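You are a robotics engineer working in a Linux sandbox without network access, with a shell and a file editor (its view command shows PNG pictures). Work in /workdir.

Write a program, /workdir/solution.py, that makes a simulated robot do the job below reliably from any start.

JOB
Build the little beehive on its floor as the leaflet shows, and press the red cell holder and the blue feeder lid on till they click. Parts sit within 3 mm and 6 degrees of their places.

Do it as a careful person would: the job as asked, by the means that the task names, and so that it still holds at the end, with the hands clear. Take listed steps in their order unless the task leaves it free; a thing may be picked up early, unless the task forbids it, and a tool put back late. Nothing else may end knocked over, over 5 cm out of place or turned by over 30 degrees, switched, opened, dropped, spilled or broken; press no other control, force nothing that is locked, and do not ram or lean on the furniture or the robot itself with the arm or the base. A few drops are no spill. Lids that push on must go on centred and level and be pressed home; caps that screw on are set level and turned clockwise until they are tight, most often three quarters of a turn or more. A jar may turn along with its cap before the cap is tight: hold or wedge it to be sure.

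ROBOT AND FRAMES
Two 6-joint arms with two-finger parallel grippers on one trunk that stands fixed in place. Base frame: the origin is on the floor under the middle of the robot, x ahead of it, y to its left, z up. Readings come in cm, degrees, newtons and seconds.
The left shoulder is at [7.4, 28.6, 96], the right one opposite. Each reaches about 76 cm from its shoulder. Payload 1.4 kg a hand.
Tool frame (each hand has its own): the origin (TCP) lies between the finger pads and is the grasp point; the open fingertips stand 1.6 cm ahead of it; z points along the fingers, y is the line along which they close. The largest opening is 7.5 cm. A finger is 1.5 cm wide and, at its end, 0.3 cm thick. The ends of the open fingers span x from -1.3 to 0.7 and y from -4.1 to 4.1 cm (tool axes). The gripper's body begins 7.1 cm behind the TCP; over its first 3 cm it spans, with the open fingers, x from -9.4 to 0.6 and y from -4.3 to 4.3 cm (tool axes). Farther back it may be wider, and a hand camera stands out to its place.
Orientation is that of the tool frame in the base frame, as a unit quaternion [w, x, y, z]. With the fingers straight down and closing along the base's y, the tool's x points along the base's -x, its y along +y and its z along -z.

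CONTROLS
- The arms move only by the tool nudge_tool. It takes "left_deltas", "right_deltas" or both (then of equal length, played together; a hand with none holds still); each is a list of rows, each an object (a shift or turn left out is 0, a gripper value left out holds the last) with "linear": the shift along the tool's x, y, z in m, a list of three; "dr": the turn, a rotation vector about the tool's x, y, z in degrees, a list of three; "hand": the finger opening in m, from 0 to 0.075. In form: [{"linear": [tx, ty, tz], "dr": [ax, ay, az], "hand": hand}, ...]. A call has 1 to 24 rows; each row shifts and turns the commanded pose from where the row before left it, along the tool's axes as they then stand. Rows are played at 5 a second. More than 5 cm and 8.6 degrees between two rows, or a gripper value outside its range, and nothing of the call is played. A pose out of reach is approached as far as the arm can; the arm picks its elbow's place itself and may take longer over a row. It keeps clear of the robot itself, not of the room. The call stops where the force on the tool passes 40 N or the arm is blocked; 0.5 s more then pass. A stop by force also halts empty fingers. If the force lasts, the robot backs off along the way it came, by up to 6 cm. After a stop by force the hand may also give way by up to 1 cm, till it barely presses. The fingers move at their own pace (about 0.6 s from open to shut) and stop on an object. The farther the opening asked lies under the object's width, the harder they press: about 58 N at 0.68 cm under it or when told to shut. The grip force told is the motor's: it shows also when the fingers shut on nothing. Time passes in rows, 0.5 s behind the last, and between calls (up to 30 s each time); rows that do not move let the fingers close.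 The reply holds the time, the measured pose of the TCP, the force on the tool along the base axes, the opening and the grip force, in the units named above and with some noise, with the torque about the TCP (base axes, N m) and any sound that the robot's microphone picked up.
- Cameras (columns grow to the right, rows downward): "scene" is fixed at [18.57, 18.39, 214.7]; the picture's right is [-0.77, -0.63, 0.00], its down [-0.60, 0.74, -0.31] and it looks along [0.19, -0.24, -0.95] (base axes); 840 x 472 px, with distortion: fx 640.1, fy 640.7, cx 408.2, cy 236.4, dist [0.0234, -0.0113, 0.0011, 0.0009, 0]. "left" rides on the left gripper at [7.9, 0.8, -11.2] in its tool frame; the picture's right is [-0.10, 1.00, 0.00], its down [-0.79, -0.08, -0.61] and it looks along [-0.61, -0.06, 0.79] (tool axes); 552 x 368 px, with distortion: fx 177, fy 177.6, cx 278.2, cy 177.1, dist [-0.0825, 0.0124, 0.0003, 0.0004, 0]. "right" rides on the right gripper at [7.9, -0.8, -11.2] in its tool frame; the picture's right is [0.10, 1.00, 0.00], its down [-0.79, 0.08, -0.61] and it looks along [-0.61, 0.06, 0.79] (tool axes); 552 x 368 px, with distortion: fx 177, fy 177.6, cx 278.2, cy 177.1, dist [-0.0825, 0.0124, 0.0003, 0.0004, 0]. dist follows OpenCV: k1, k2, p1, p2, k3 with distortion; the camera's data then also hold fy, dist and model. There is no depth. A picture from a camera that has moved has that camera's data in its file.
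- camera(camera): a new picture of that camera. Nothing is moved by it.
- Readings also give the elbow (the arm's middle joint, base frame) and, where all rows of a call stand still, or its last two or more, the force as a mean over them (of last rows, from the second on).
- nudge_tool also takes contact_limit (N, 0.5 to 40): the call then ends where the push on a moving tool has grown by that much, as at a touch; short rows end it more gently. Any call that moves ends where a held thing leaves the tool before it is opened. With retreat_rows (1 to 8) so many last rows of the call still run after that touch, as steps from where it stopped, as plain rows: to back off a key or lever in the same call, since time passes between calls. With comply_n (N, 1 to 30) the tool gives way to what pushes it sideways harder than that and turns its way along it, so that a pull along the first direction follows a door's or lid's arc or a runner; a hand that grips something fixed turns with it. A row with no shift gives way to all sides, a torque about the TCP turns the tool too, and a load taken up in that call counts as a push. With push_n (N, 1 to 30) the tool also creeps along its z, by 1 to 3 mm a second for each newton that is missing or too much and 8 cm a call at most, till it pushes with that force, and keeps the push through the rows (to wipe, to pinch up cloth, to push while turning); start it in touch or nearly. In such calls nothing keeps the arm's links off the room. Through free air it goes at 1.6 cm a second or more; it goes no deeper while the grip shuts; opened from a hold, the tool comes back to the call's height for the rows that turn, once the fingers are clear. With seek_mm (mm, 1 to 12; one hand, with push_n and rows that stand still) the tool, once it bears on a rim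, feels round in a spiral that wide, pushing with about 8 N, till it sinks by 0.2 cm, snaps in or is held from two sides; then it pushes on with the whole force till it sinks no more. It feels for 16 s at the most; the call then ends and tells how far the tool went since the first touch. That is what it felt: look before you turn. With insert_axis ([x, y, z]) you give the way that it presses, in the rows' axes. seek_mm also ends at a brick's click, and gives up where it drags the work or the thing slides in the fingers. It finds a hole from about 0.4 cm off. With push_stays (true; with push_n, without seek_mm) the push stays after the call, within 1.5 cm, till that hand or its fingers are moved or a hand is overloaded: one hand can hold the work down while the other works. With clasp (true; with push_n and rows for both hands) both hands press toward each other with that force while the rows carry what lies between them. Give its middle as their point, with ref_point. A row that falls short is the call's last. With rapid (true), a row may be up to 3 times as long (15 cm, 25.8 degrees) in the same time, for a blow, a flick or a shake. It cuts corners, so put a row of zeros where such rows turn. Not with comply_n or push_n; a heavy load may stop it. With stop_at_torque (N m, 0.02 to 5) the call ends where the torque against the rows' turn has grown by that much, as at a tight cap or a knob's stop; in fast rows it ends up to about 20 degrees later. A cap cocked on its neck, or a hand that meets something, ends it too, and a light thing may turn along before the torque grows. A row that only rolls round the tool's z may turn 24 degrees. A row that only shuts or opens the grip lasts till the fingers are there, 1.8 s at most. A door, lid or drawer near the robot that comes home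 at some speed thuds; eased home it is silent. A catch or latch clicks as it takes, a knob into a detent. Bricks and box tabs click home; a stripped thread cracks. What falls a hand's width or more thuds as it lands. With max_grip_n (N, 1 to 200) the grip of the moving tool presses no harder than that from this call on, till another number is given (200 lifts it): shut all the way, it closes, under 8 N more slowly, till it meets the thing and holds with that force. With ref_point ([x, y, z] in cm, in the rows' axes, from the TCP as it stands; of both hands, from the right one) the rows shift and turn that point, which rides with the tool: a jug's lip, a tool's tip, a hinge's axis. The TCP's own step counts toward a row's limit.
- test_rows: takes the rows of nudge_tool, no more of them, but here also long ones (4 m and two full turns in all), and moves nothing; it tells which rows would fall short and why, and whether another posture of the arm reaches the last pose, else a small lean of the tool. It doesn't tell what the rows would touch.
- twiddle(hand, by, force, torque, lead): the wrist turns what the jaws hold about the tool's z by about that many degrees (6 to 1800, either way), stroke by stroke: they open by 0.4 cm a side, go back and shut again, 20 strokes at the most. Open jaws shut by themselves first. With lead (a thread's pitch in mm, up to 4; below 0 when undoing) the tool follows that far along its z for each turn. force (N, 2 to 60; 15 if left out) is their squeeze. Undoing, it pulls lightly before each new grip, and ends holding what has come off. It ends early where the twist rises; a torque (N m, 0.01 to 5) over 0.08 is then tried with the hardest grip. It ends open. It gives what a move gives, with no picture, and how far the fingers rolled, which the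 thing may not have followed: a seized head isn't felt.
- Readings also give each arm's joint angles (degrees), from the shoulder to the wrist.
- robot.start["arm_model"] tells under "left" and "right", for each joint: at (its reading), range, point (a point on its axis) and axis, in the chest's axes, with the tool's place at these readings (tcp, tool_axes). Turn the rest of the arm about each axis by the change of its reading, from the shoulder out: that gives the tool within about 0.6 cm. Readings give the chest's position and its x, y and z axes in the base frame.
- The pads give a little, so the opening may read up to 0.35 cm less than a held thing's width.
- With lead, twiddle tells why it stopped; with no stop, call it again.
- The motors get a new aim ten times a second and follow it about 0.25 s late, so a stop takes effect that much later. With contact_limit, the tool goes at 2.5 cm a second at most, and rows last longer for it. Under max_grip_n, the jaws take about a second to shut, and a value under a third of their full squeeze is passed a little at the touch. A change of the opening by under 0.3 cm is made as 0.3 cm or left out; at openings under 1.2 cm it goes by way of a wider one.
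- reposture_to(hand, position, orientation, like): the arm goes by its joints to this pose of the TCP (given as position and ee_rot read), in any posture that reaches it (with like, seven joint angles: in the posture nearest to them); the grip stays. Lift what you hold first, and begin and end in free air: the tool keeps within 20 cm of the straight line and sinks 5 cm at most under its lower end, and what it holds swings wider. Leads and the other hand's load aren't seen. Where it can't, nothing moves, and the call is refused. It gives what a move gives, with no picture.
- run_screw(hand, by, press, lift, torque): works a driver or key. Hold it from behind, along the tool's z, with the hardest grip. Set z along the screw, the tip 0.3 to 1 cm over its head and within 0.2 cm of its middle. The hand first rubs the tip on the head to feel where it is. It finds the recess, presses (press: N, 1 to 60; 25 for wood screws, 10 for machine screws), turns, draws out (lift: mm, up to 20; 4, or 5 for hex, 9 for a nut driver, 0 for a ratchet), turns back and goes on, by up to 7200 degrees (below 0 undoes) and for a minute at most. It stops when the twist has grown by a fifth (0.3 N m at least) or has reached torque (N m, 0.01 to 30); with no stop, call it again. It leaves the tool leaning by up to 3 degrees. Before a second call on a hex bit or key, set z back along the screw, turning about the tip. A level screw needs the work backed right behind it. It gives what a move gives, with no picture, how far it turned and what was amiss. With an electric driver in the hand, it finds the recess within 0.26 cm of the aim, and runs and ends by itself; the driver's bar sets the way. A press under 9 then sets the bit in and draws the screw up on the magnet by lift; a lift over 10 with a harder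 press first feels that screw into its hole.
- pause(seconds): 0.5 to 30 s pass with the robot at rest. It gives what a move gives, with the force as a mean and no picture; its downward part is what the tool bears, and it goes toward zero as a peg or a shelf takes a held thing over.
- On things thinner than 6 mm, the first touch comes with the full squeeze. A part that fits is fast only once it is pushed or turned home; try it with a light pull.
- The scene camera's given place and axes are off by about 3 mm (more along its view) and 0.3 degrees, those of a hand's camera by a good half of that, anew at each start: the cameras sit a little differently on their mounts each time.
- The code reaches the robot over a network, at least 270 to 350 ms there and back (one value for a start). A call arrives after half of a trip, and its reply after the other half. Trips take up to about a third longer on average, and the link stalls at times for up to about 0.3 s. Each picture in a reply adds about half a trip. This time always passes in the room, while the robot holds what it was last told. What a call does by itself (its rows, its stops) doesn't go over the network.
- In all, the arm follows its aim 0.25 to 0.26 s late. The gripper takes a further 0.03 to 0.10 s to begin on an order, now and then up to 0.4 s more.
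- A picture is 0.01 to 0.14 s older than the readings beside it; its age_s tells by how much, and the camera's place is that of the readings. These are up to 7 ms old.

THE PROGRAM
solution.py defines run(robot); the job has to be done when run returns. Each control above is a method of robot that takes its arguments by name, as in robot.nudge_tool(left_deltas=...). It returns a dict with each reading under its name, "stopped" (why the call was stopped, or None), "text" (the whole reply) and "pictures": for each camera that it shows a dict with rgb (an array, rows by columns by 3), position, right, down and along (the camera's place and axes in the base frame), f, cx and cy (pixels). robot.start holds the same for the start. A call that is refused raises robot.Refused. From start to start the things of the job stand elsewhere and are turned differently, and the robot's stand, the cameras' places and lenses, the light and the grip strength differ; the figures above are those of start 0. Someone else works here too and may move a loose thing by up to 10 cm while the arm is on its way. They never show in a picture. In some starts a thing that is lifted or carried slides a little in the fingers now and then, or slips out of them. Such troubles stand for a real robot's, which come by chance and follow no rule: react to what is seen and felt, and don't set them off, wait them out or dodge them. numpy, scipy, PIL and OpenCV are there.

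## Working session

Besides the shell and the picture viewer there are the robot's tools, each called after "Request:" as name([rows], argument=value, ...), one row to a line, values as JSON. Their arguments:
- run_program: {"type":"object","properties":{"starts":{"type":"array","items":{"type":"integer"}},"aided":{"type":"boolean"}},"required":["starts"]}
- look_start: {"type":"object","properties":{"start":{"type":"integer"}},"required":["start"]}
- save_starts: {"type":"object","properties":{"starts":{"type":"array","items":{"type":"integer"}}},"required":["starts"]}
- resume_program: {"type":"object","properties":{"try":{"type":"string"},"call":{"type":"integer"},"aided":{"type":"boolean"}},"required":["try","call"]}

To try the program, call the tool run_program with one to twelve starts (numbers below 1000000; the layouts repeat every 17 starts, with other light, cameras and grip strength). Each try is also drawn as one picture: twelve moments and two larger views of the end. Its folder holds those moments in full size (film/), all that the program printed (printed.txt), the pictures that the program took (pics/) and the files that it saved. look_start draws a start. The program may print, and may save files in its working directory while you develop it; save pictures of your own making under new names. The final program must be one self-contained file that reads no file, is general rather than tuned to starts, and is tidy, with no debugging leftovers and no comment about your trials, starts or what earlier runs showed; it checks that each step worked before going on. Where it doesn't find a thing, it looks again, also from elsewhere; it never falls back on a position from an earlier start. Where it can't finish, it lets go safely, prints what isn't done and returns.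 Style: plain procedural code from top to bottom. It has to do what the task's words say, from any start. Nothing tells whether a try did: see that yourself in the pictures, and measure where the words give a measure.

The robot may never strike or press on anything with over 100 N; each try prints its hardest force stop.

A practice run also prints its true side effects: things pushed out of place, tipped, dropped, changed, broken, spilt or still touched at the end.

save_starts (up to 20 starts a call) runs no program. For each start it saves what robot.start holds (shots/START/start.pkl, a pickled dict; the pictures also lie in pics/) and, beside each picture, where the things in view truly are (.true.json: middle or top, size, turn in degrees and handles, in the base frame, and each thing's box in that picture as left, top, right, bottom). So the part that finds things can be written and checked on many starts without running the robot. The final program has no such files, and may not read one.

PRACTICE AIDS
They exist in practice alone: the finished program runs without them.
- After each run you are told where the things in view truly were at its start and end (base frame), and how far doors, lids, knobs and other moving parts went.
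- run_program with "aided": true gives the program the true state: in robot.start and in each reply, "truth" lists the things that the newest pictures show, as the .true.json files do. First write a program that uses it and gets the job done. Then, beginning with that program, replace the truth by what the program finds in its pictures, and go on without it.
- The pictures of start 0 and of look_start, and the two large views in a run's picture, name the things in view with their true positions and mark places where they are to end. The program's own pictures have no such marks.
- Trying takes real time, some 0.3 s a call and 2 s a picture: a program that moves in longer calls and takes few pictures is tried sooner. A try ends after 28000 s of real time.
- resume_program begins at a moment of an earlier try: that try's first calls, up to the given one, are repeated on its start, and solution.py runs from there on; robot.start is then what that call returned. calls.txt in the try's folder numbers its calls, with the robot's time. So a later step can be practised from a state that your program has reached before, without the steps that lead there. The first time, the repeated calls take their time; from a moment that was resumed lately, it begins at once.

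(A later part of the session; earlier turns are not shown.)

Request:
run_program(starts=[4,1,9], aided=true)

```text
start 4: the program ran to its end; ended at 1391 s after 555 calls; force stops 0; side effects: none; picture: runs/019_start4/film.png
truly, at the start (base frame, cm): hive floor middle [59.6, -13.2, 75.9], turned -85.0 degrees; floor grille middle [32.5, -5.5, 74.8], turned -90.0 degrees; entrance block middle [29.3, -20.3, 74.8], turned -127.0 degrees; brood box middle [56.1, -34.6, 78.9], turned 32.0 degrees; comb frame middle [36.7, -28.5, 79.0], turned -93.0 degrees; comb frame middle [36.5, -31.9, 79.0], turned -93.0 degrees; comb frame middle [36.1, -38.7, 79.0], turned -93.0 degrees; comb frame middle [35.9, -42.1, 79.0], turned -93.0 degrees; dummy board middle [36.3, -35.3, 79.0], turned -93.0 degrees; crown board middle [35.5, 11.5, 75.2], turned -80.0 degrees; feeder dish middle [40.0, -17.5, 75.5], turned -107.0 degrees; feeder cup middle [46.6, 4.2, 74.9], turned 171.0 degrees; hive roof middle [57.8, 16.3, 77.9], turned -174.0 degrees; queen cell holder middle [42.4, -5.5, 75.0], turned 86.0 degrees; feeder lid middle [37.9, 31.6, 74.9], turned -70.0 degrees; bowl hood middle [34.0, 51.5, 77.4], turned -90.0 degrees
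truly, at the end (base frame, cm): hive floor middle [59.6, -13.2, 75.9], turned -85.0 degrees; floor grille middle [34.0, -4.7, 74.8], turned -91.0 degrees; entrance block middle [32.1, -20.9, 74.8], turned -179.0 degrees; brood box middle [56.1, -34.6, 78.9], turned 32.0 degrees; comb frame middle [36.4, -28.4, 79.0], turned -93.0 degrees; comb frame middle [36.4, -32.2, 79.0], turned -93.0 degrees; comb frame middle [36.0, -38.7, 79.0], turned -93.0 degrees; comb frame middle [30.9, 29.3, 77.8], turned -136.0 degrees; dummy board middle [30.8, -7.7, 75.5], turned -7.0 degrees; crown board middle [35.4, 11.5, 75.2], turned -80.0 degrees; feeder dish middle [44.6, -21.1, 75.5], turned -30.0 degrees; feeder cup middle [46.6, 4.2, 74.9], turned 171.0 degrees; hive roof middle [57.8, 16.3, 77.9], turned -174.0 degrees; queen cell holder middle [44.2, -12.7, 75.0], turned 76.0 degrees; feeder lid middle [37.9, 31.6, 74.9], turned -70.0 degrees; frame stand middle [36.2, -35.3, 78.1], turned -93.0 degrees
Setback: the frame 1 isn't where it was expected
Setback: the right hand is blocked
Setback: the frame 1 isn't where it was expected
RESULT table frame 1 belief nowhere [30.35 30.24 77.8 ] yaw 43 tilt 0 | truth ([30.9, 29.3, 77.8], -137.0, 0)
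RESULT side holder belief None [ 43.94 -11.68  74.97] yaw -31 tilt 0 | truth ([44.2, -12.7, 75.0], 76.0, 0)
Setback: there is no room for the cup
RESULT flip cup belief None [46.15  5.29 74.94] yaw -4 tilt 0 | truth ([46.6, 4.2, 74.9], 171.0, 0)
Setback: the right hand is blocked
Setback: the dummy isn't where it was expected
Setback: there is no room for the dummy
RESULT crown dummy belief None [29.48 -8.61 74.7 ] yaw -4 tilt 88 | truth ([29.8, -9.5, 75.9], -16.0, 73)
Setback: the block isn't where it was expected
Setback: the block isn't where it was expected
Setback: the block isn't where it was expected
RESULT side block belief None [39.33 -8.2  74.6 ] yaw -127 tilt 90 | truth ([39.8, -9.2, 74.6], 54.0, 90)
Setback: the right hand is blocked
Setback: the right hand is blocked
Setback: there is no room for the dish
RESULT roof dish belief None [72.83 54.12 76.34] yaw -173 tilt 170 | truth ([44.6, -21.1, 75.5], -30.0, 0)
built 0 cpu 322

start 1: the program ran to its end; ended at 1219 s after 498 calls; force stops 0; side effects: hive dummy on the floor; picture: runs/019_start1/film.png
truly, at the start (base frame, cm): hive floor middle [62.2, -10.4, 75.9], turned 12.0 degrees; floor grille middle [37.6, -0.6, 74.8], turned -87.0 degrees; entrance block middle [31.5, 8.1, 74.8], turned 83.0 degrees; brood box middle [62.2, -31.7, 78.9], turned -79.0 degrees; comb frame middle [40.1, -19.6, 79.0], turned -88.0 degrees; comb frame middle [40.2, -23.0, 79.0], turned -88.0 degrees; comb frame middle [40.4, -29.8, 79.0], turned -88.0 degrees; comb frame middle [40.5, -33.2, 79.0], turned -88.0 degrees; dummy board middle [40.3, -26.4, 79.0], turned -88.0 degrees; crown board middle [41.0, 17.0, 75.2], turned -90.0 degrees; feeder dish middle [35.4, -10.8, 75.5],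 turned -98.0 degrees; feeder cup middle [50.0, -26.2, 74.9], turned 16.0 degrees; hive roof middle [60.0, 19.7, 77.9], turned -72.0 degrees; queen cell holder middle [46.2, 2.9, 75.0], turned -39.0 degrees; feeder lid middle [42.7, 31.5, 74.9], turned 154.0 degrees; frame stand middle [40.3, -26.4, 78.1], turned -88.0 degrees
truly, at the end (base frame, cm): hive floor middle [62.2, -10.4, 75.9], turned 12.0 degrees; floor grille middle [37.6, -0.6, 74.8], turned -87.0 degrees; brood box middle [62.2, -31.7, 78.9], turned -79.0 degrees; comb frame middle [40.1, -19.6, 79.0], turned -88.0 degrees; comb frame middle [42.0, -38.2, 77.8], turned -90.0 degrees; comb frame middle [40.4, -29.8, 79.0], turned -88.0 degrees; comb frame middle [40.5, -33.2, 79.0], turned -88.0 degrees; dummy board middle [61.8, -34.6, 0.7], turned -137.0 degrees; crown board middle [41.0, 17.0, 75.2], turned -90.0 degrees; feeder dish middle [37.4, 39.0, 77.0], turned 17.0 degrees; feeder cup middle [50.0, -26.2, 74.9], turned 16.0 degrees; hive roof middle [60.0, 19.7, 77.9], turned -72.0 degrees; queen cell holder middle [46.2, 2.9, 75.0], turned -39.0 degrees; feeder lid middle [39.4, 18.1, 76.6], turned 136.0 degrees; cream spout middle [56.4, 49.0, 76.2], turned -90.0 degrees; milk spout middle [56.4, 64.0, 76.0], turned -90.0 degrees
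Setback: the dummy isn't where it was expected
RESULT table dummy belief None [95.35 31.75 77.8 ] yaw 175 tilt 0 | truth None
Setback: there is no room for the holder
RESULT flip holder belief None [46.4   3.16 74.97] yaw 6 tilt 0 | truth ([46.2, 2.9, 75.0], -39.0, 0)
Setback: matmul: Input operand 0 does not have enough dimensions (has 0, gufunc core with signature (n?,k),(k,m?)->(n?,m?) requires 1)
Setback: there is no room for the cup
Setback: there is no room for the cup
Setback: there is no room for the dummy
RESULT side cup belief None [ 50.15 -25.98  74.94] yaw -18 tilt 0 | truth ([50.0, -26.2, 74.9], 16.0, 0)
Setback: the dummy isn't where it was expected
Setback: the frame 2 isn't where it was expected
Setback: there is no room for the frame 2
RESULT box frame 2 belief None [96.27 48.77 80.05] yaw 1 tilt 3 | truth ([40.1, -19.6, 79.0], -88.0, 0)
Setback: there is no room for the dish
Setback: there is no room for the dummy
Setback: there is no room for the frame 2
RESULT side dish belief None [36.25  1.64 75.5 ] yaw -9 tilt 0 | truth ([38.1, 38.0, 77.0], 0.0, 90)
Setback: there is no room for the frame 2
Setback: there is no room for the frame 2
Setback: there is no room for the frame 2
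RESULT crown lid belief None [39.97 18.16 76.13] yaw 0 tilt 10 | truth ([39.4, 18.1, 76.6], 136.0, 23)
Setback: there is no room for the frame 2
Setback: the frame 2 isn't where it was expected
Setback: there is no room for the frame 2
RESULT roof block belief None [41.86 33.81 74.77] yaw 180 tilt 0 | truth ([41.6, 33.5, 74.8], 180.0, 0)
built 0 cpu 401

start 9: the program ran to its end; ended at 1448 s after 575 calls; force stops 0; side effects: hive frame1 on the floor; picture: runs/019_start9/film.png
truly, at the start (base frame, cm): hive floor middle [48.3, -5.9, 75.9], turned -80.0 degrees; floor grille middle [33.7, -0.9, 74.8], turned -87.0 degrees; entrance block middle [64.3, -10.5, 74.8], turned -94.0 degrees; brood box middle [56.3, -27.5, 78.9], turned 2.0 degrees; comb frame middle [38.4, -23.1, 79.0], turned -88.0 degrees; comb frame middle [38.5, -26.5, 79.0], turned -88.0 degrees; comb frame middle [38.7, -33.3, 79.0], turned -88.0 degrees; comb frame middle [38.8, -36.7, 79.0], turned -88.0 degrees; dummy board middle [38.6, -29.9, 79.0], turned -88.0 degrees; crown board middle [36.0, 15.3, 75.2], turned 6.0 degrees; feeder dish middle [29.9, -14.6, 75.5], turned -111.0 degrees; feeder cup middle [49.0, -38.3, 74.9], turned 155.0 degrees; hive roof middle [54.9, 20.6, 77.9], turned -89.0 degrees; queen cell holder middle [28.3, -31.2, 75.0], turned -65.0 degrees; feeder lid middle [37.6, 36.8, 74.9], turned 120.0 degrees; frame stand middle [38.6, -29.9, 78.1], turned -88.0 degrees
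truly, at the end (base frame, cm): hive floor middle [48.3, -5.9, 75.9], turned -80.0 degrees; floor grille middle [36.1, 27.5, 74.8], turned 0.0 degrees; entrance block middle [35.9, -10.5, 74.8], turned -90.0 degrees; brood box middle [56.3, -27.5, 78.9], turned 2.0 degrees; comb frame middle [56.3, -72.6, 0.7], turned -106.0 degrees; comb frame middle [27.9, -34.4, 77.8], turned 180.0 degrees; comb frame middle [38.7, -33.3, 79.0], turned -88.0 degrees; comb frame middle [38.8, -36.7, 79.0], turned -88.0 degrees; dummy board middle [38.6, -29.9, 79.0], turned -88.0 degrees; crown board middle [36.0, 15.3, 75.2], turned 6.0 degrees; feeder dish middle [29.9, -14.6, 75.5], turned -111.0 degrees; feeder cup middle [56.6, -38.4, 74.9], turned 133.0 degrees; hive roof middle [55.1, 21.9, 77.9], turned -92.0 degrees; queen cell holder middle [67.2, 39.6, 75.0], turned -62.0 degrees; feeder lid middle [37.6, 36.8, 74.9], turned 120.0 degrees; cream spout middle [51.4, 49.0, 76.2], turned -90.0 degrees
Setback: the left hand is blocked
Setback: the frame 4 isn't where it was expected
Setback: the fingers missed the frame 4
RESULT table frame 4 belief None [41.11 12.88 72.93] yaw -64 tilt 94 | truth ([38.5, -26.5, 79.0], -88.0, 0)
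Setback: the frame 4 isn't where it was expected
RESULT side block belief None [35.86 -9.91 74.78] yaw 90 tilt 0 | truth ([35.9, -10.5, 74.8], -90.0, 0)
Setback: there is no room for the frame 4
Setback: there is no room for the frame 4
Setback: the frame 4 isn't where it was expected
RESULT crown holder belief None [67.11 40.17 74.98] yaw -38 tilt 0 | truth ([67.2, 39.6, 75.0], -62.0, 0)
Setback: the frame 4 isn't where it was expected
Setback: the frame 4 isn't where it was expected
Setback: the left hand is blocked
RESULT roof frame 3 belief None [ 27.89 -33.94  77.8 ] yaw 0 tilt 0 | truth ([27.9, -34.4, 77.8], 180.0, 0)
Setback: there is no room for the frame 4
Setback: there is no room for the frame 4
Setback: the frame 4 isn't where it was expected
RESULT roof cup belief None [ 56.53 -38.02  74.93] yaw -0 tilt 0 | truth ([56.6, -38.4, 74.9], 133.0, 0)
Setback: there is no room for the dish
Setback: the left hand is blocked
Setback: the frame 4 isn't where it was expected
Setback: the frame 4 isn't where it was expected
RESULT flip dish belief None [ 29.9  -14.14  75.5 ] yaw 20 tilt 0 | truth ([29.9, -14.6, 75.5], -111.0, 0)
Setback: the fingers missed the frame 4
Setback: the left hand is blocked
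Setback: the frame 4 isn't where it was expected
RESULT side grille belief None [36.05 28.02 74.8 ] yaw -180 tilt 0 | truth ([36.1, 27.5, 74.8], 0.0, 0)
built 0 cpu 379
```

```bash
cd /workdir && grep -v creep runs/019_start4/trace.txt | grep -vE "travel|TEXT" | cut -c1-190 | head -150
```

```text
[7 7s] find leaflet 1 0.25 None [73.17 -6.89 74.  ] -91 tilt 0
[7 7s] find roof 1 0.08 nowhere [0. 0. 0.] 0 tilt 0
[7 7s] find crown 1 0.30 None [34.75 12.76 74.  ] -79 tilt 0
[7 7s] find floor 1 0.36 None [ 60.95 -11.7   74.  ] -84 tilt 0
[7 7s] find stand 1 0.56 None [ 36.01 -34.52  74.  ] 87 tilt 0
[7 7s] find box 1 0.62 None [ 56.   -33.65  74.  ] 32 tilt 0
[7 7s] look 1.0s all 0.84 l:2.07,2.1 r:1.08,1.5
[7 7s] find roof 3 0.60 None [57.13 17.47 74.  ] 6 tilt 0
[7 7s] find grille 3 0.79 None [32.01 -4.47 74.  ] 90 tilt 0
[7 7s] find dish 3 0.69 None [ 39.63 -16.44  74.  ] -10 tilt 0
[7 7s] find lid 3 0.73 None [37.26 32.61 74.  ] 17 tilt 0
[7 7s] find block 3 0.75 None [ 28.93 -19.37  74.  ] 54 tilt 0
[7 7s] find holder 3 0.82 None [41.9  -4.48 74.  ] 25 tilt 0
[7 7s] find cup 3 0.81 None [46.03  5.32 74.  ] 8 tilt 0
[14 28s] look 1.9s all 0.86 l:0.93,0.8 r:0.12,0.7
[14 28s] PLAN 0
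[14 28s] plan frame 1 ('right', '0.7 pitch 0 open 3.2 0')
[14 28s] plan frame 1 ('right', '0.8 pitch 8 open 3.2 0')
[14 28s] plan frame 1 ('right', '0.8 pitch 8 open 3.2 0')
[14 28s] plan frame 1 ('right', '0.7 pitch 0 open 3.2 0')
[14 28s] plan frame 1 ('right', '2.9 pitch 30 open 3.2 0')
[14 28s] plan frame 1 ('right', '2.9 pitch 30 open 3.2 0')
[14 28s] plan frame 1 ('right', '2.6 pitch 8 open 3.2 0')
[14 28s] plan frame 1 ('right', '4.4 pitch 38 open 3.2 0')
[14 28s] plan frame 1 ('right', '3.1 pitch 8 open 3.2 0')
[14 28s] plan frame 1 ('right', '2.2 pitch 8 open 3.2 0')
[14 28s] plan frame 1 ('right', '1.9 pitch 8 open 3.2 0')
[14 28s] plan frame 1 ('right', '5.8 pitch 38 open 3.2 0')
[14 28s] plan frame 1 ('right', '5.2 pitch 38 open 3.2 0')
[14 28s] plan frame 1 ('right', '0.8 pitch 8 open 3.2 0')
[17 39s] look 0.5s all 0.83 r:0.39,0.5 | stand n312 s0.85 c0.96 e0.84 d0.04,0.0 | frame 1 n132 s0.98 c0.98 e0.96 d0.13,0.6
[19 43s] look 0.4s all 0.86 r:0.03,0.1 | stand n296 s0.86 c0.97 e0.86 d0.01,0.0 | frame 1 n132 s0.99 c0.95 e0.97 d0.01,0.1
[21 48s] grip right 0 1.5 56.1
[26 58s] look 0.4s all 0.82 r:0.06,0.1 | frame 1 n88 s0.89 c0.83 e0.86 d0.15,0.5
[26 58s] === pick frame 1 None
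[26 58s] DROP frame 1 table 0.0
[30 70s] grip right 7.5 7.48 0.0
[31 71s] bear 0 [-1.1, -0.4, 0.8] [ 27.43  21.29 107.88]
[32 72s] bear 0 [0.1, -0.3, -0.8] [ 43.75 -17.35  89.04]
[39 81s] look 1.5s all 0.81 l:0.67,0.9 r:0.24,0.2
[39 81s] find dish 3 0.23 nowhere [ 39.67 -16.49  74.  ] -10 tilt 0
[39 81s] find frame 1 3 0.34 None [ 44.32 -20.84  74.6 ] 127 tilt 88
[46 102s] look 1.7s all 0.83 l:0.59,0.8 r:0.12,0.6
[46 102s] find dish 3 0.26 nowhere [ 39.67 -16.49  74.  ] -10 tilt 0
[53 118s] look 1.7s all 0.85 l:0.47,0.1 r:0.19,0.1
[53 118s] find dish 3 0.40 None [ 37.67 -15.74  74.  ] -18 tilt 0
[53 118s] SURVEYED frame 1 belief None [ 41.99 -17.92  74.73] yaw 127 tilt 88 | truth ([41.7, -19.7, 76.2], -54.0, 64)
[53 118s] SURVEYED dish belief None [ 37.67 -15.74  75.5 ] yaw -18 tilt 0 | truth ([37.8, -16.5, 75.7], -131.0, 14)
[59 140s] look 1.1s all 0.74 l:0.80,0.7 r:0.17,0.4
[59 140s] find frame 1 2 0.43 None [40.77 21.57 81.54] -3 tilt 85
[59 140s] INSPECTED frame 1 belief None [44.49 20.83 81.85] yaw -3 tilt 85 | truth ([41.7, -19.7, 76.2], -54.0, 64)
[59 140s] plan frame 1 ('left', '13.0 pitch 88 open 3.3 0')
[59 140s] plan frame 1 None
[59 140s] plan frame 1 None
[59 140s] plan frame 1 None
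[59 140s] plan frame 1 None
[59 140s] plan frame 1 ('left', '18.8 pitch 88 open 3.3 0')
[59 140s] plan frame 1 ('left', '18.5 pitch 88 open 3.3 0')
[59 140s] plan frame 1 None
[59 140s] plan frame 1 None
[59 140s] plan frame 1 None
[59 140s] plan frame 1 ('left', '17.9 pitch 88 open 3.3 0')
[59 140s] plan frame 1 ('left', '16.3 pitch 88 open 3.3 0')
[59 140s] plan frame 1 ('left', '13.5 pitch 88 open 3.3 0')
[59 140s] plan frame 1 ('left', '18.5 pitch 88 open 3.3 0')
[63 153s] look 0.3s all 0.59 l:0.85,0.8 | frame 1 n290 s0.17 c0.11 e0.19 d0.28,2.2
[63 153s] look BOLD2.5 0.4s all 0.57 l:0.82,0.8 | frame 1 n271 s0.13 c0.02 e0.16 d3.48,25.5
[63 153s] look BOLD5 0.4s all 0.56 l:0.86,0.8 | frame 1 n309 s0.17 c0.02 e0.19 d3.23,30.6
[63 153s] TROUBLE the frame 1 isn't where it was expected
[64 156s] bear 0 [1.1, -0.6, 0.6] [49.03 24.85 89.11]
[65 157s] bear 0 [0.7, -1.6, 0.5] [ 38.6  -17.23  87.89]
[72 168s] look 2.0s all 0.80 l:0.56,1.5 r:0.21,0.7
[72 168s] find frame 1 3 0.38 None [87.36 41.15 76.8 ] -5 tilt 7
[72 168s] SURVEYED frame 1 belief None [87.74 41.37 80.57] yaw -5 tilt 7 | truth ([41.7, -19.7, 76.2], -54.0, 64)
[72 168s] SURVEYED dish belief None [ 37.61 -15.62  75.5 ] yaw -18 tilt 0 | truth ([37.8, -16.5, 75.7], -131.0, 14)
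[76 184s] look 0.7s all 0.81 l:0.83,1.2 r:0.02,0.1
[76 184s] find frame 1 2 0.41 None [ 44.48 -20.96  74.28] 123 tilt 79
[76 184s] INSPECTED frame 1 belief None [ 42.19 -18.01  74.97] yaw 123 tilt 79 | truth ([41.7, -19.7, 76.2], -54.0, 64)
[76 184s] plan frame 1 ('right', '12.3 pitch 88 open 3.3 0')
[76 184s] plan frame 1 None
[76 184s] plan frame 1 None
[76 184s] plan frame 1 None
[76 184s] plan frame 1 None
[76 184s] plan frame 1 None
[76 184s] plan frame 1 None
[76 184s] plan frame 1 None
[76 184s] plan frame 1 None
[76 184s] plan frame 1 None
[76 184s] plan frame 1 None
[76 184s] plan frame 1 None
[76 184s] plan frame 1 None
[76 184s] plan frame 1 None
[76 184s] plan frame 1 None
[76 184s] plan frame 1 None
[76 184s] plan frame 1 None
[76 184s] plan frame 1 None
[76 184s] plan frame 1 None
[76 184s] plan frame 1 None
[76 184s] plan frame 1 None
[76 184s] plan frame 1 None
[76 184s] plan frame 1 None
[76 184s] plan frame 1 None
[76 184s] plan frame 1 None
[76 184s] plan frame 1 None
[76 184s] plan frame 1 None
[76 184s] plan frame 1 None
[76 184s] plan frame 1 None
[76 184s] plan frame 1 None
[76 184s] plan frame 1 None
[76 184s] plan frame 1 None
[76 184s] plan frame 1 None
[76 184s] plan frame 1 None
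[76 184s] plan frame 1 None
[76 184s] plan frame 1 None
[76 184s] plan frame 1 None
[76 184s] plan frame 1 None
[76 184s] plan frame 1 None
[76 184s] plan frame 1 None
[76 184s] plan frame 1 None
[76 184s] plan frame 1 None
[76 184s] plan frame 1 None
[76 184s] plan frame 1 None
[76 184s] plan frame 1 None
[76 184s] plan frame 1 None
[76 184s] plan frame 1 None
[76 184s] plan frame 1 None
[76 184s] plan frame 1 None
[76 184s] plan frame 1 None
[76 184s] plan frame 1 None
[76 184s] plan frame 1 None
[76 184s] plan frame 1 None
[76 184s] plan frame 1 None
[76 184s] plan frame 1 None
[76 184s] plan frame 1 None
[76 184s] plan frame 1 None
[76 184s] plan frame 1 None
[76 184s] plan frame 1 None
[76 184s] plan frame 1 None
[76 184s] plan frame 1 None
[76 184s] plan frame 1 None
[76 184s] plan frame 1 None
[76 184s] plan frame 1 None
[76 184s] plan frame 1 None
[76 184s] plan frame 1 None
[76 184s] plan frame 1 None
[76 184s] plan frame 1 None
[76 184s] plan frame 1 None
[76 184s] plan frame 1 None
[76 184s] plan frame 1 None
[76 184s] plan frame 1 None
```

View /workdir/runs/019_start4/film.png

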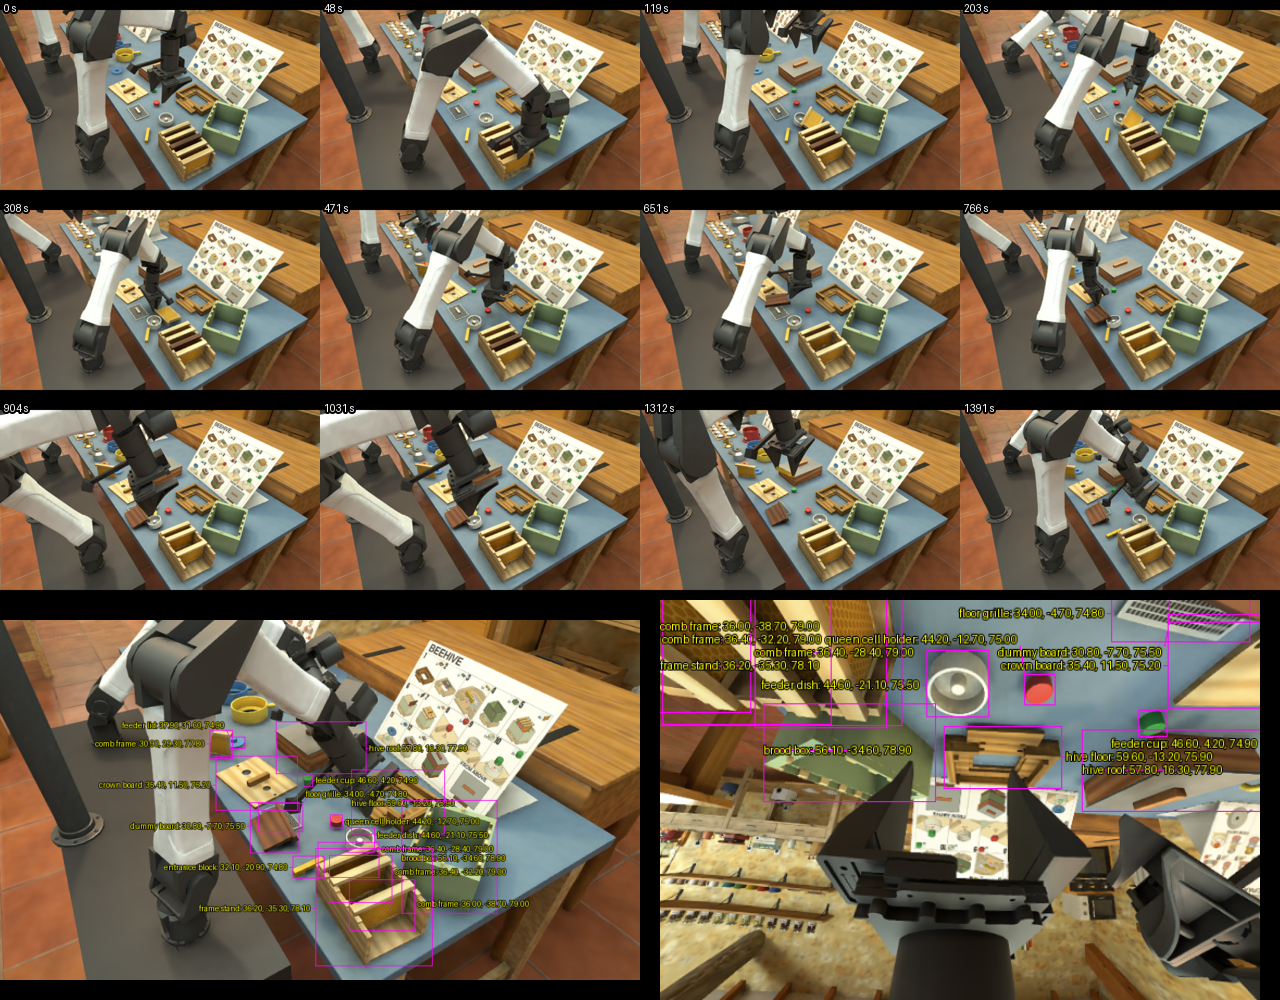

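```bash
cd /workdir && grep -vE "creep|travel|TEXT|\] plan |bear|BOLD|\] look [0-9.]+s all [0-9.]+( [lr]:[0-9.,]+)*$" runs/019_start4/trace.txt | cut -c1-150 | sed -n '38,400p' | awk '!/\] find / || 1' | head -150
```

```text
[83 206s] look 0.3s all 0.80 r:0.20,0.3 | frame 1 n250 s0.76 c0.98 e0.76 d1.04,0.8
[86 212s] look 0.3s all 0.78 r:0.06,0.2 | frame 1 n254 s0.76 c0.98 e0.76 d0.04,0.6
[88 217s] grip right 0 0.88 56.5
[90 220s] look 0.3s all 0.78 r:0.13,0.2 | frame 1 n298 s0.87 c0.97 e0.87 d0.16,2.3
[90 220s] === pick frame 1 None
[94 229s] look 0.4s all 0.80 r:0.20,0.4 | frame 1 n297 s0.85 c0.97 e0.84 d0.18,0.3
[101 248s] TROUBLE the right hand is blocked
[113 272s] look 2.1s all 0.80 l:0.52,1.5 r:0.15,0.8 | frame 1 n615 s0.74 c0.97 e0.74 d1.12,10.2
[113 272s] find dish 3 0.69 None [ 35.78 -15.38  74.  ] 11 tilt 0
[113 272s] SURVEYED frame 1 belief right [ 15.25 -35.08 103.44] yaw 57 tilt 91 | truth ([15.4, -35.8, 103.4], 158.0, 91)
[113 272s] SURVEYED dish belief None [ 35.78 -15.38  75.5 ] yaw 11 tilt 0 | truth ([36.1, -16.3, 75.5], -133.0, 0)
[117 293s] look 0.5s all 0.85 r:0.39,0.9 | frame 1 n293 s0.84 c0.96 e0.84 d0.11,0.6
[124 312s] grip right 1.48 1.5 0.1
[127 317s] look 0.3s all 0.68 r:0.09,0.4 | frame 1 n298 s0.90 c0.97 e0.89 d0.11,1.2
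[127 317s] === set_down frame 1 None
[133 329s] find frame 1 2 0.71 None [ 45.72 -14.12  74.6 ] -179 tilt 88
[133 329s] INSPECTED frame 1 belief None [ 41.92 -14.19  74.73] yaw -179 tilt 88 | truth ([42.3, -15.2, 74.7], 0.0, 88)
[138 347s] look 0.5s all 0.69 r:0.29,0.9 | frame 1 n394 s0.89 c0.97 e0.89 d0.03,0.2
[141 353s] look 0.3s all 0.65 r:0.10,0.1 | frame 1 n371 s0.83 c0.97 e0.83 d0.00,0.0
[144 360s] grip right 0 0.88 55.2
[146 363s] look 0.3s all 0.68 r:0.14,0.4 | frame 1 n400 s0.83 c0.97 e0.82 d0.14,1.3
[146 363s] === pick frame 1 None
[151 381s] look 0.4s all 0.78 r:0.80,0.9 | frame 1 n404 s0.82 c0.89 e0.82 d0.11,0.4
[158 398s] grip right 3.08 3.06 0.0
[162 406s] look 0.2s all 0.79 r:0.17,0.6 | frame 1 n226 s0.84 c0.89 e0.83 d0.14,0.9
[162 406s] === set_down frame 1 None
[168 417s] find frame 1 2 0.24 nowhere [30.35 30.24 74.  ] 43 tilt 0
[168 417s] TROUBLE the frame 1 isn't where it was expected
[168 417s] RESULT table frame 1 belief nowhere [30.35 30.24 77.8 ] yaw 43 tilt 0 | truth ([30.9, 29.3, 77.8], -137.0, 0)
[171 430s] look 0.5s all 0.77 r:0.70,1.2 | holder n93 s0.98 c0.99 e0.94 d0.08,0.0
[174 436s] look 0.3s all 0.72 r:0.15,0.2 | holder n98 s0.96 c0.98 e0.93 d0.02,0.0
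[176 441s] grip right 0 2.65 55.9
[178 444s] look 0.3s all 0.75 r:0.09,0.2 | holder n58 s0.97 c0.96 e0.92 d0.16,0.6
[178 444s] === pick holder None
[178 444s] DROP holder side 114.7
[181 452s] look 0.3s all 0.75 r:0.16,0.1 | holder n58 s0.97 c0.96 e0.92 d0.05,0.5
[186 464s] grip right 4.85 4.86 0.1
[189 469s] look 0.3s all 0.76 r:0.05,0.2 | holder n95 s0.98 c0.98 e0.94 d0.25,0.0
[189 469s] === set_down holder None
[198 483s] SURVEYED holder belief None [ 43.87 -11.7   74.97] yaw 16 tilt 0 | truth ([44.2, -12.7, 75.0], 76.0, 0)
[198 483s] SURVEYED dish belief None [ 34.86 -15.44  75.5 ] yaw 11 tilt 0 | truth ([34.8, -16.3, 75.5], -138.0, 0)
[205 501s] find holder 2 0.87 None [ 43.9 -11.7  74. ] -31 tilt 0
[205 501s] INSPECTED holder belief None [ 43.9  -11.7   74.97] yaw -31 tilt 0 | truth ([44.2, -12.7, 75.0], 76.0, 0)
[211 517s] find dish 2 0.74 None [ 34.54 -15.43  74.  ] -35 tilt 0
[211 517s] INSPECTED dish belief None [ 34.54 -15.43  75.5 ] yaw -35 tilt 0 | truth ([34.8, -16.3, 75.5], -138.0, 0)
[211 517s] RESULT side holder belief None [ 43.94 -11.68  74.97] yaw -31 tilt 0 | truth ([44.2, -12.7, 75.0], 76.0, 0)
[211 517s] TROUBLE there is no room for the cup
[221 540s] SURVEYED cup belief None [46.14  5.3  74.94] yaw 8 tilt 0 | truth ([46.6, 4.2, 74.9], 171.0, 0)
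[227 558s] find cup 2 0.87 None [46.14  5.29 74.  ] -4 tilt 0
[227 558s] INSPECTED cup belief None [46.15  5.29 74.94] yaw -4 tilt 0 | truth ([46.6, 4.2, 74.9], 171.0, 0)
[227 558s] RESULT flip cup belief None [46.15  5.29 74.94] yaw -4 tilt 0 | truth ([46.6, 4.2, 74.9], 171.0, 0)
[230 571s] look 0.5s all 0.82 r:0.49,0.7 | stand n344 s0.85 c0.98 e0.74 d0.12,0.6 | dummy n88 s0.93 c0.93 e0.90 d0.07,0.6
[232 575s] look 0.4s all 0.83 r:0.14,0.1 | stand n323 s0.85 c0.98 e0.79 d0.02,0.0 | dummy n135 s0.93 c0.93 e0.91 d0.01,0.1
[234 580s] grip right 0 1.5 55.9
[239 590s] look 0.5s all 0.81 r:0.06,0.1 | dummy n76 s0.76 c0.92 e0.76 d0.10,2.5
[239 590s] === pick dummy None
[239 590s] DROP dummy crown 0.5
[245 609s] grip right 7.5 7.48 0.0
[252 618s] find dummy 3 0.34 None [44.83 17.54 73.4 ] 3 tilt 5
[252 618s] SURVEYED dummy belief None [45.06 17.78 77.19] yaw 3 tilt 5 | truth ([35.5, 1.3, 75.3], -109.0, 90)
[258 640s] find dummy 2 0.45 None [36.66  5.58 74.57] -109 tilt 88
[258 640s] INSPECTED dummy belief None [35.41  1.99 74.7 ] yaw -109 tilt 88 | truth ([35.5, 1.3, 75.3], -109.0, 90)
[261 651s] look 0.5s all 0.85 r:0.36,0.5 | dummy n173 s0.72 c0.78 e0.72 d0.20,0.5
[263 655s] look 0.3s all 0.80 r:0.15,0.1 | dummy n152 s0.70 c0.77 e0.70 d0.06,0.3
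[265 660s] grip right 0 0.88 56.5
[267 663s] look 0.3s all 0.87 r:0.05,0.1 | dummy n144 s0.92 c0.76 e0.91 d0.92,1.8
[267 663s] === pick dummy None
[274 688s] look 0.3s all 0.79 r:0.68,1.3 | dummy n144 s0.89 c0.91 e0.87 d0.14,0.5
[281 708s] TROUBLE the right hand is blocked
[290 727s] look 1.7s all 0.88 l:0.30,0.6 r:0.69,2.2 | dummy n293 s0.88 c0.74 e0.87 d0.12,0.9
[290 727s] SURVEYED dummy belief right [ 17.09 -28.81 102.51] yaw -83 tilt 88 | truth ([17.1, -29.6, 102.4], -20.0, 89)
[294 743s] look 0.4s all 0.87 r:0.27,0.8 | dummy n144 s0.97 c0.84 e0.94 d0.10,0.6
[304 768s] grip right 3.08 3.09 0.0
[307 773s] look 0.2s all 0.83 r:0.09,0.2 | dummy n131 s0.56 c0.77 e0.58 d0.41,4.9
[307 773s] === set_down dummy None
[313 785s] find dummy 2 0.29 nowhere [25.66 -7.91 74.55] -5 tilt 88
[313 785s] TROUBLE the dummy isn't where it was expected
[323 805s] find dummy 3 0.26 nowhere [25.66 -7.91 74.55] -5 tilt 88
[330 821s] find dummy 3 0.39 None [25.79 -8.35 74.65] -5 tilt 73
[330 821s] SURVEYED dummy belief None [29.43 -8.53 75.76] yaw -5 tilt 73 | truth ([29.8, -9.5, 75.9], -16.0, 73)
[336 841s] find dummy 2 0.38 None [25.69 -8.36 74.57] -4 tilt 88
[336 841s] INSPECTED dummy belief None [29.48 -8.61 74.7 ] yaw -4 tilt 88 | truth ([29.8, -9.5, 75.9], -16.0, 73)
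[336 841s] TROUBLE there is no room for the dummy
[336 841s] RESULT crown dummy belief None [29.48 -8.61 74.7 ] yaw -4 tilt 88 | truth ([29.8, -9.5, 75.9], -16.0, 73)
[339 854s] look 0.5s all 0.77 r:0.17,0.4 | block n83 s1.00 c0.85 e0.96 d0.03,0.0
[341 858s] look 0.3s all 0.74 r:0.08,0.2 | block n84 s1.00 c0.80 e0.96 d0.06,0.4
[343 863s] grip right 0 1.12 56.6
[345 866s] look 0.3s all 0.73 r:0.03,0.3 | block n42 s0.98 c0.81 e0.91 d0.02,1.0
[345 866s] === pick block None
[345 866s] DROP block side 11.8
[352 889s] grip right 7.5 7.45 0.2
[362 904s] find block 3 0.66 None [40.06 -8.58 74.6 ] -126 tilt 90
[362 904s] SURVEYED block belief None [39.44 -8.12 74.6 ] yaw -126 tilt 90 | truth ([39.8, -9.2, 74.6], 54.0, 90)
[369 930s] find block 2 0.78 None [40.1  -8.72 74.6 ] -126 tilt 90
[369 930s] INSPECTED block belief None [39.47 -8.27 74.6 ] yaw -126 tilt 90 | truth ([39.8, -9.2, 74.6], 54.0, 90)
[375 952s] look 0.4s all 0.68 r:0.15,0.6 | block n81 s0.81 c0.49 e0.80 d0.10,0.2
[378 957s] look 0.3s all 0.60 r:0.04,0.3 | block n80 s0.44 c0.07 e0.39 d0.02,0.2
[378 957s] TROUBLE the block isn't where it was expected
[387 971s] SURVEYED block belief None [39.41 -8.14 74.6 ] yaw -126 tilt 90 | truth ([39.8, -9.2, 74.6], 54.0, 90)
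[394 990s] find block 2 0.82 None [40.07 -8.73 74.6 ] -126 tilt 90
[394 990s] INSPECTED block belief None [39.44 -8.27 74.6 ] yaw -126 tilt 90 | truth ([39.8, -9.2, 74.6], 54.0, 90)
[399 1010s] look 0.5s all 0.67 r:0.16,0.4 | block n81 s0.81 c0.51 e0.80 d0.10,0.2
[402 1016s] look 0.3s all 0.58 r:0.04,0.2 | block n80 s0.46 c0.06 e0.38 d0.03,0.0
[402 1016s] TROUBLE the block isn't where it was expected
[411 1030s] SURVEYED block belief None [39.38 -8.15 74.6 ] yaw -126 tilt 90 | truth ([39.8, -9.2, 74.6], 54.0, 90)
[417 1047s] find block 2 0.80 None [40.05 -8.71 74.6 ] -126 tilt 90
[417 1047s] INSPECTED block belief None [39.43 -8.26 74.6 ] yaw -126 tilt 90 | truth ([39.8, -9.2, 74.6], 54.0, 90)
[423 1070s] look 0.5s all 0.65 r:0.13,0.4 | block n82 s0.82 c0.54 e0.80 d0.09,0.4
[426 1075s] look 0.3s all 0.61 r:0.06,0.2 | block n78 s0.40 c0.02 e0.33 d0.03,0.3
[426 1075s] TROUBLE the block isn't where it was expected
[426 1075s] RESULT side block belief None [39.33 -8.2  74.6 ] yaw -127 tilt 90 | truth ([39.8, -9.2, 74.6], 54.0, 90)
[429 1083s] look 0.5s all 0.77 r:0.38,0.2 | dish n404 s0.53 c0.62 e0.53 d0.22,0.0
[432 1090s] look 0.3s all 0.77 r:0.04,0.1 | dish n411 s0.53 c0.64 e0.53 d0.12,0.0
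[434 1096s] grip right 0 5.98 55.6
[436 1099s] look 0.3s all 0.78 r:0.09,0.2 | dish n398 s0.84 c0.73 e0.83 d0.35,15.7
[436 1099s] === pick dish None
[436 1099s] DROP dish roof 332.2
[440 1112s] look 0.5s all 0.76 r:0.17,0.7 | dish n395 s0.86 c0.94 e0.85 d0.04,0.5
[446 1126s] grip right 8.18 7.48 0.0
[449 1131s] look 0.3s all 0.75 r:0.12,0.2 | dish n403 s0.88 c0.93 e0.88 d0.04,0.0
[449 1131s] === set_down dish None
[458 1145s] find dummy 3 0.31 None [44.88 15.7  73.16] 3 tilt 7
[458 1145s] SURVEYED dummy belief None [45.35 15.8  76.93] yaw 3 tilt 7 | truth ([29.2, -9.1, 75.5], -8.0, 74)
[458 1145s] SURVEYED dish belief None [ 44.34 -20.06  75.5 ] yaw 74 tilt 0 | truth ([44.6, -21.1, 75.5], -30.0, 0)
[465 1168s] find block 2 0.83 None [40.05 -8.67 74.6 ] -126 tilt 90
[465 1168s] INSPECTED block belief None [39.42 -8.22 74.6 ] yaw -126 tilt 90 | truth ([39.8, -9.2, 74.6], 54.0, 90)
[470 1188s] look 0.4s all 0.78 r:0.12,0.4 | block n81 s0.95 c0.60 e0.92 d0.02,0.1
[472 1191s] look 0.3s all 0.69 r:0.09,0.1 | block n80 s0.61 c0.11 e0.45 d0.04,0.4
[474 1197s] grip right 0 6.73 56.0
[476 1200s] look 0.3s all 0.73 r:0.10,0.1 | block n66 s0.94 c0.59 e0.90 d0.19,2.6
[476 1200s] === pick block None
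[480 1213s] RESYNC right
[481 1213s] look 0.5s all 0.77 r:0.60,0.5 | block n64 s1.00 c0.86 e0.95 d0.06,1.9
[487 1231s] TROUBLE the right hand is blocked
[496 1245s] look 1.7s all 0.79 l:0.35,1.3 r:0.42,0.7 | block n71 s0.77 c0.94 e0.76 d0.04,0.3
[496 1245s] SURVEYED block belief right [ 22.08 -33.4  104.12] yaw -108 tilt 64 | truth ([22.1, -34.3, 104.0], 72.0, 64)
[496 1245s] SURVEYED dummy belief None [45.35 15.82 76.98] yaw 3 tilt 7 | truth ([29.2, -9.1, 75.5], -8.0, 74)
[496 1245s] SURVEYED dish belief None [ 44.34 -20.02  75.5 ] yaw 74 tilt 0 | truth ([44.6, -21.1, 75.5], -30.0, 0)
[500 1264s] look 0.5s all 0.75 r:0.56,0.3 | block n64 s0.83 c0.93 e0.81 d0.17,1.6
[505 1278s] TROUBLE the right hand is blocked
[515 1298s] look 1.2s all 0.78 l:0.03,0.1 r:0.34,0.4 | block n67 s0.79 c0.95 e0.78 d0.03,0.3
[515 1298s] find grille 3 0.16 nowhere [31.98 -4.93 74.  ] 90 tilt 0
[522 1312s] look 1.4s all 0.80 l:0.30,0.8 r:0.13,0.5 | block n118 s0.75 c0.90 e0.74 d0.05,1.2
[522 1312s] find grille 3 0.23 nowhere [31.98 -4.93 74.  ] 90 tilt 0
[529 1326s] look 1.4s all 0.83 l:0.13,0.1 r:0.11,0.2 | block n120 s0.87 c0.81 e0.85 d0.02,1.3
[529 1326s] find grille 3 0.27 nowhere [31.98 -4.93 74.  ] 90 tilt 0
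[536 1340s] look 1.5s all 0.80 l:0.25,0.5 r:0.27,0.7 | block n99 s0.79 c0.95 e0.78 d0.10,1.4
[536 1340s] find grille 3 0.13 nowhere [31.98 -4.93 74.  ] 90 tilt 0
[536 1340s] SURVEYED block belief right [ 38.4  -34.68 106.08] yaw -101 tilt 54 | truth ([38.5, -35.7, 106.1], 78.0, 57)
[536 1340s] SURVEYED dummy belief None [45.29 15.82 77.09] yaw 4 tilt 6 | truth ([30.7, -7.8, 75.5], -8.0, 74)
```

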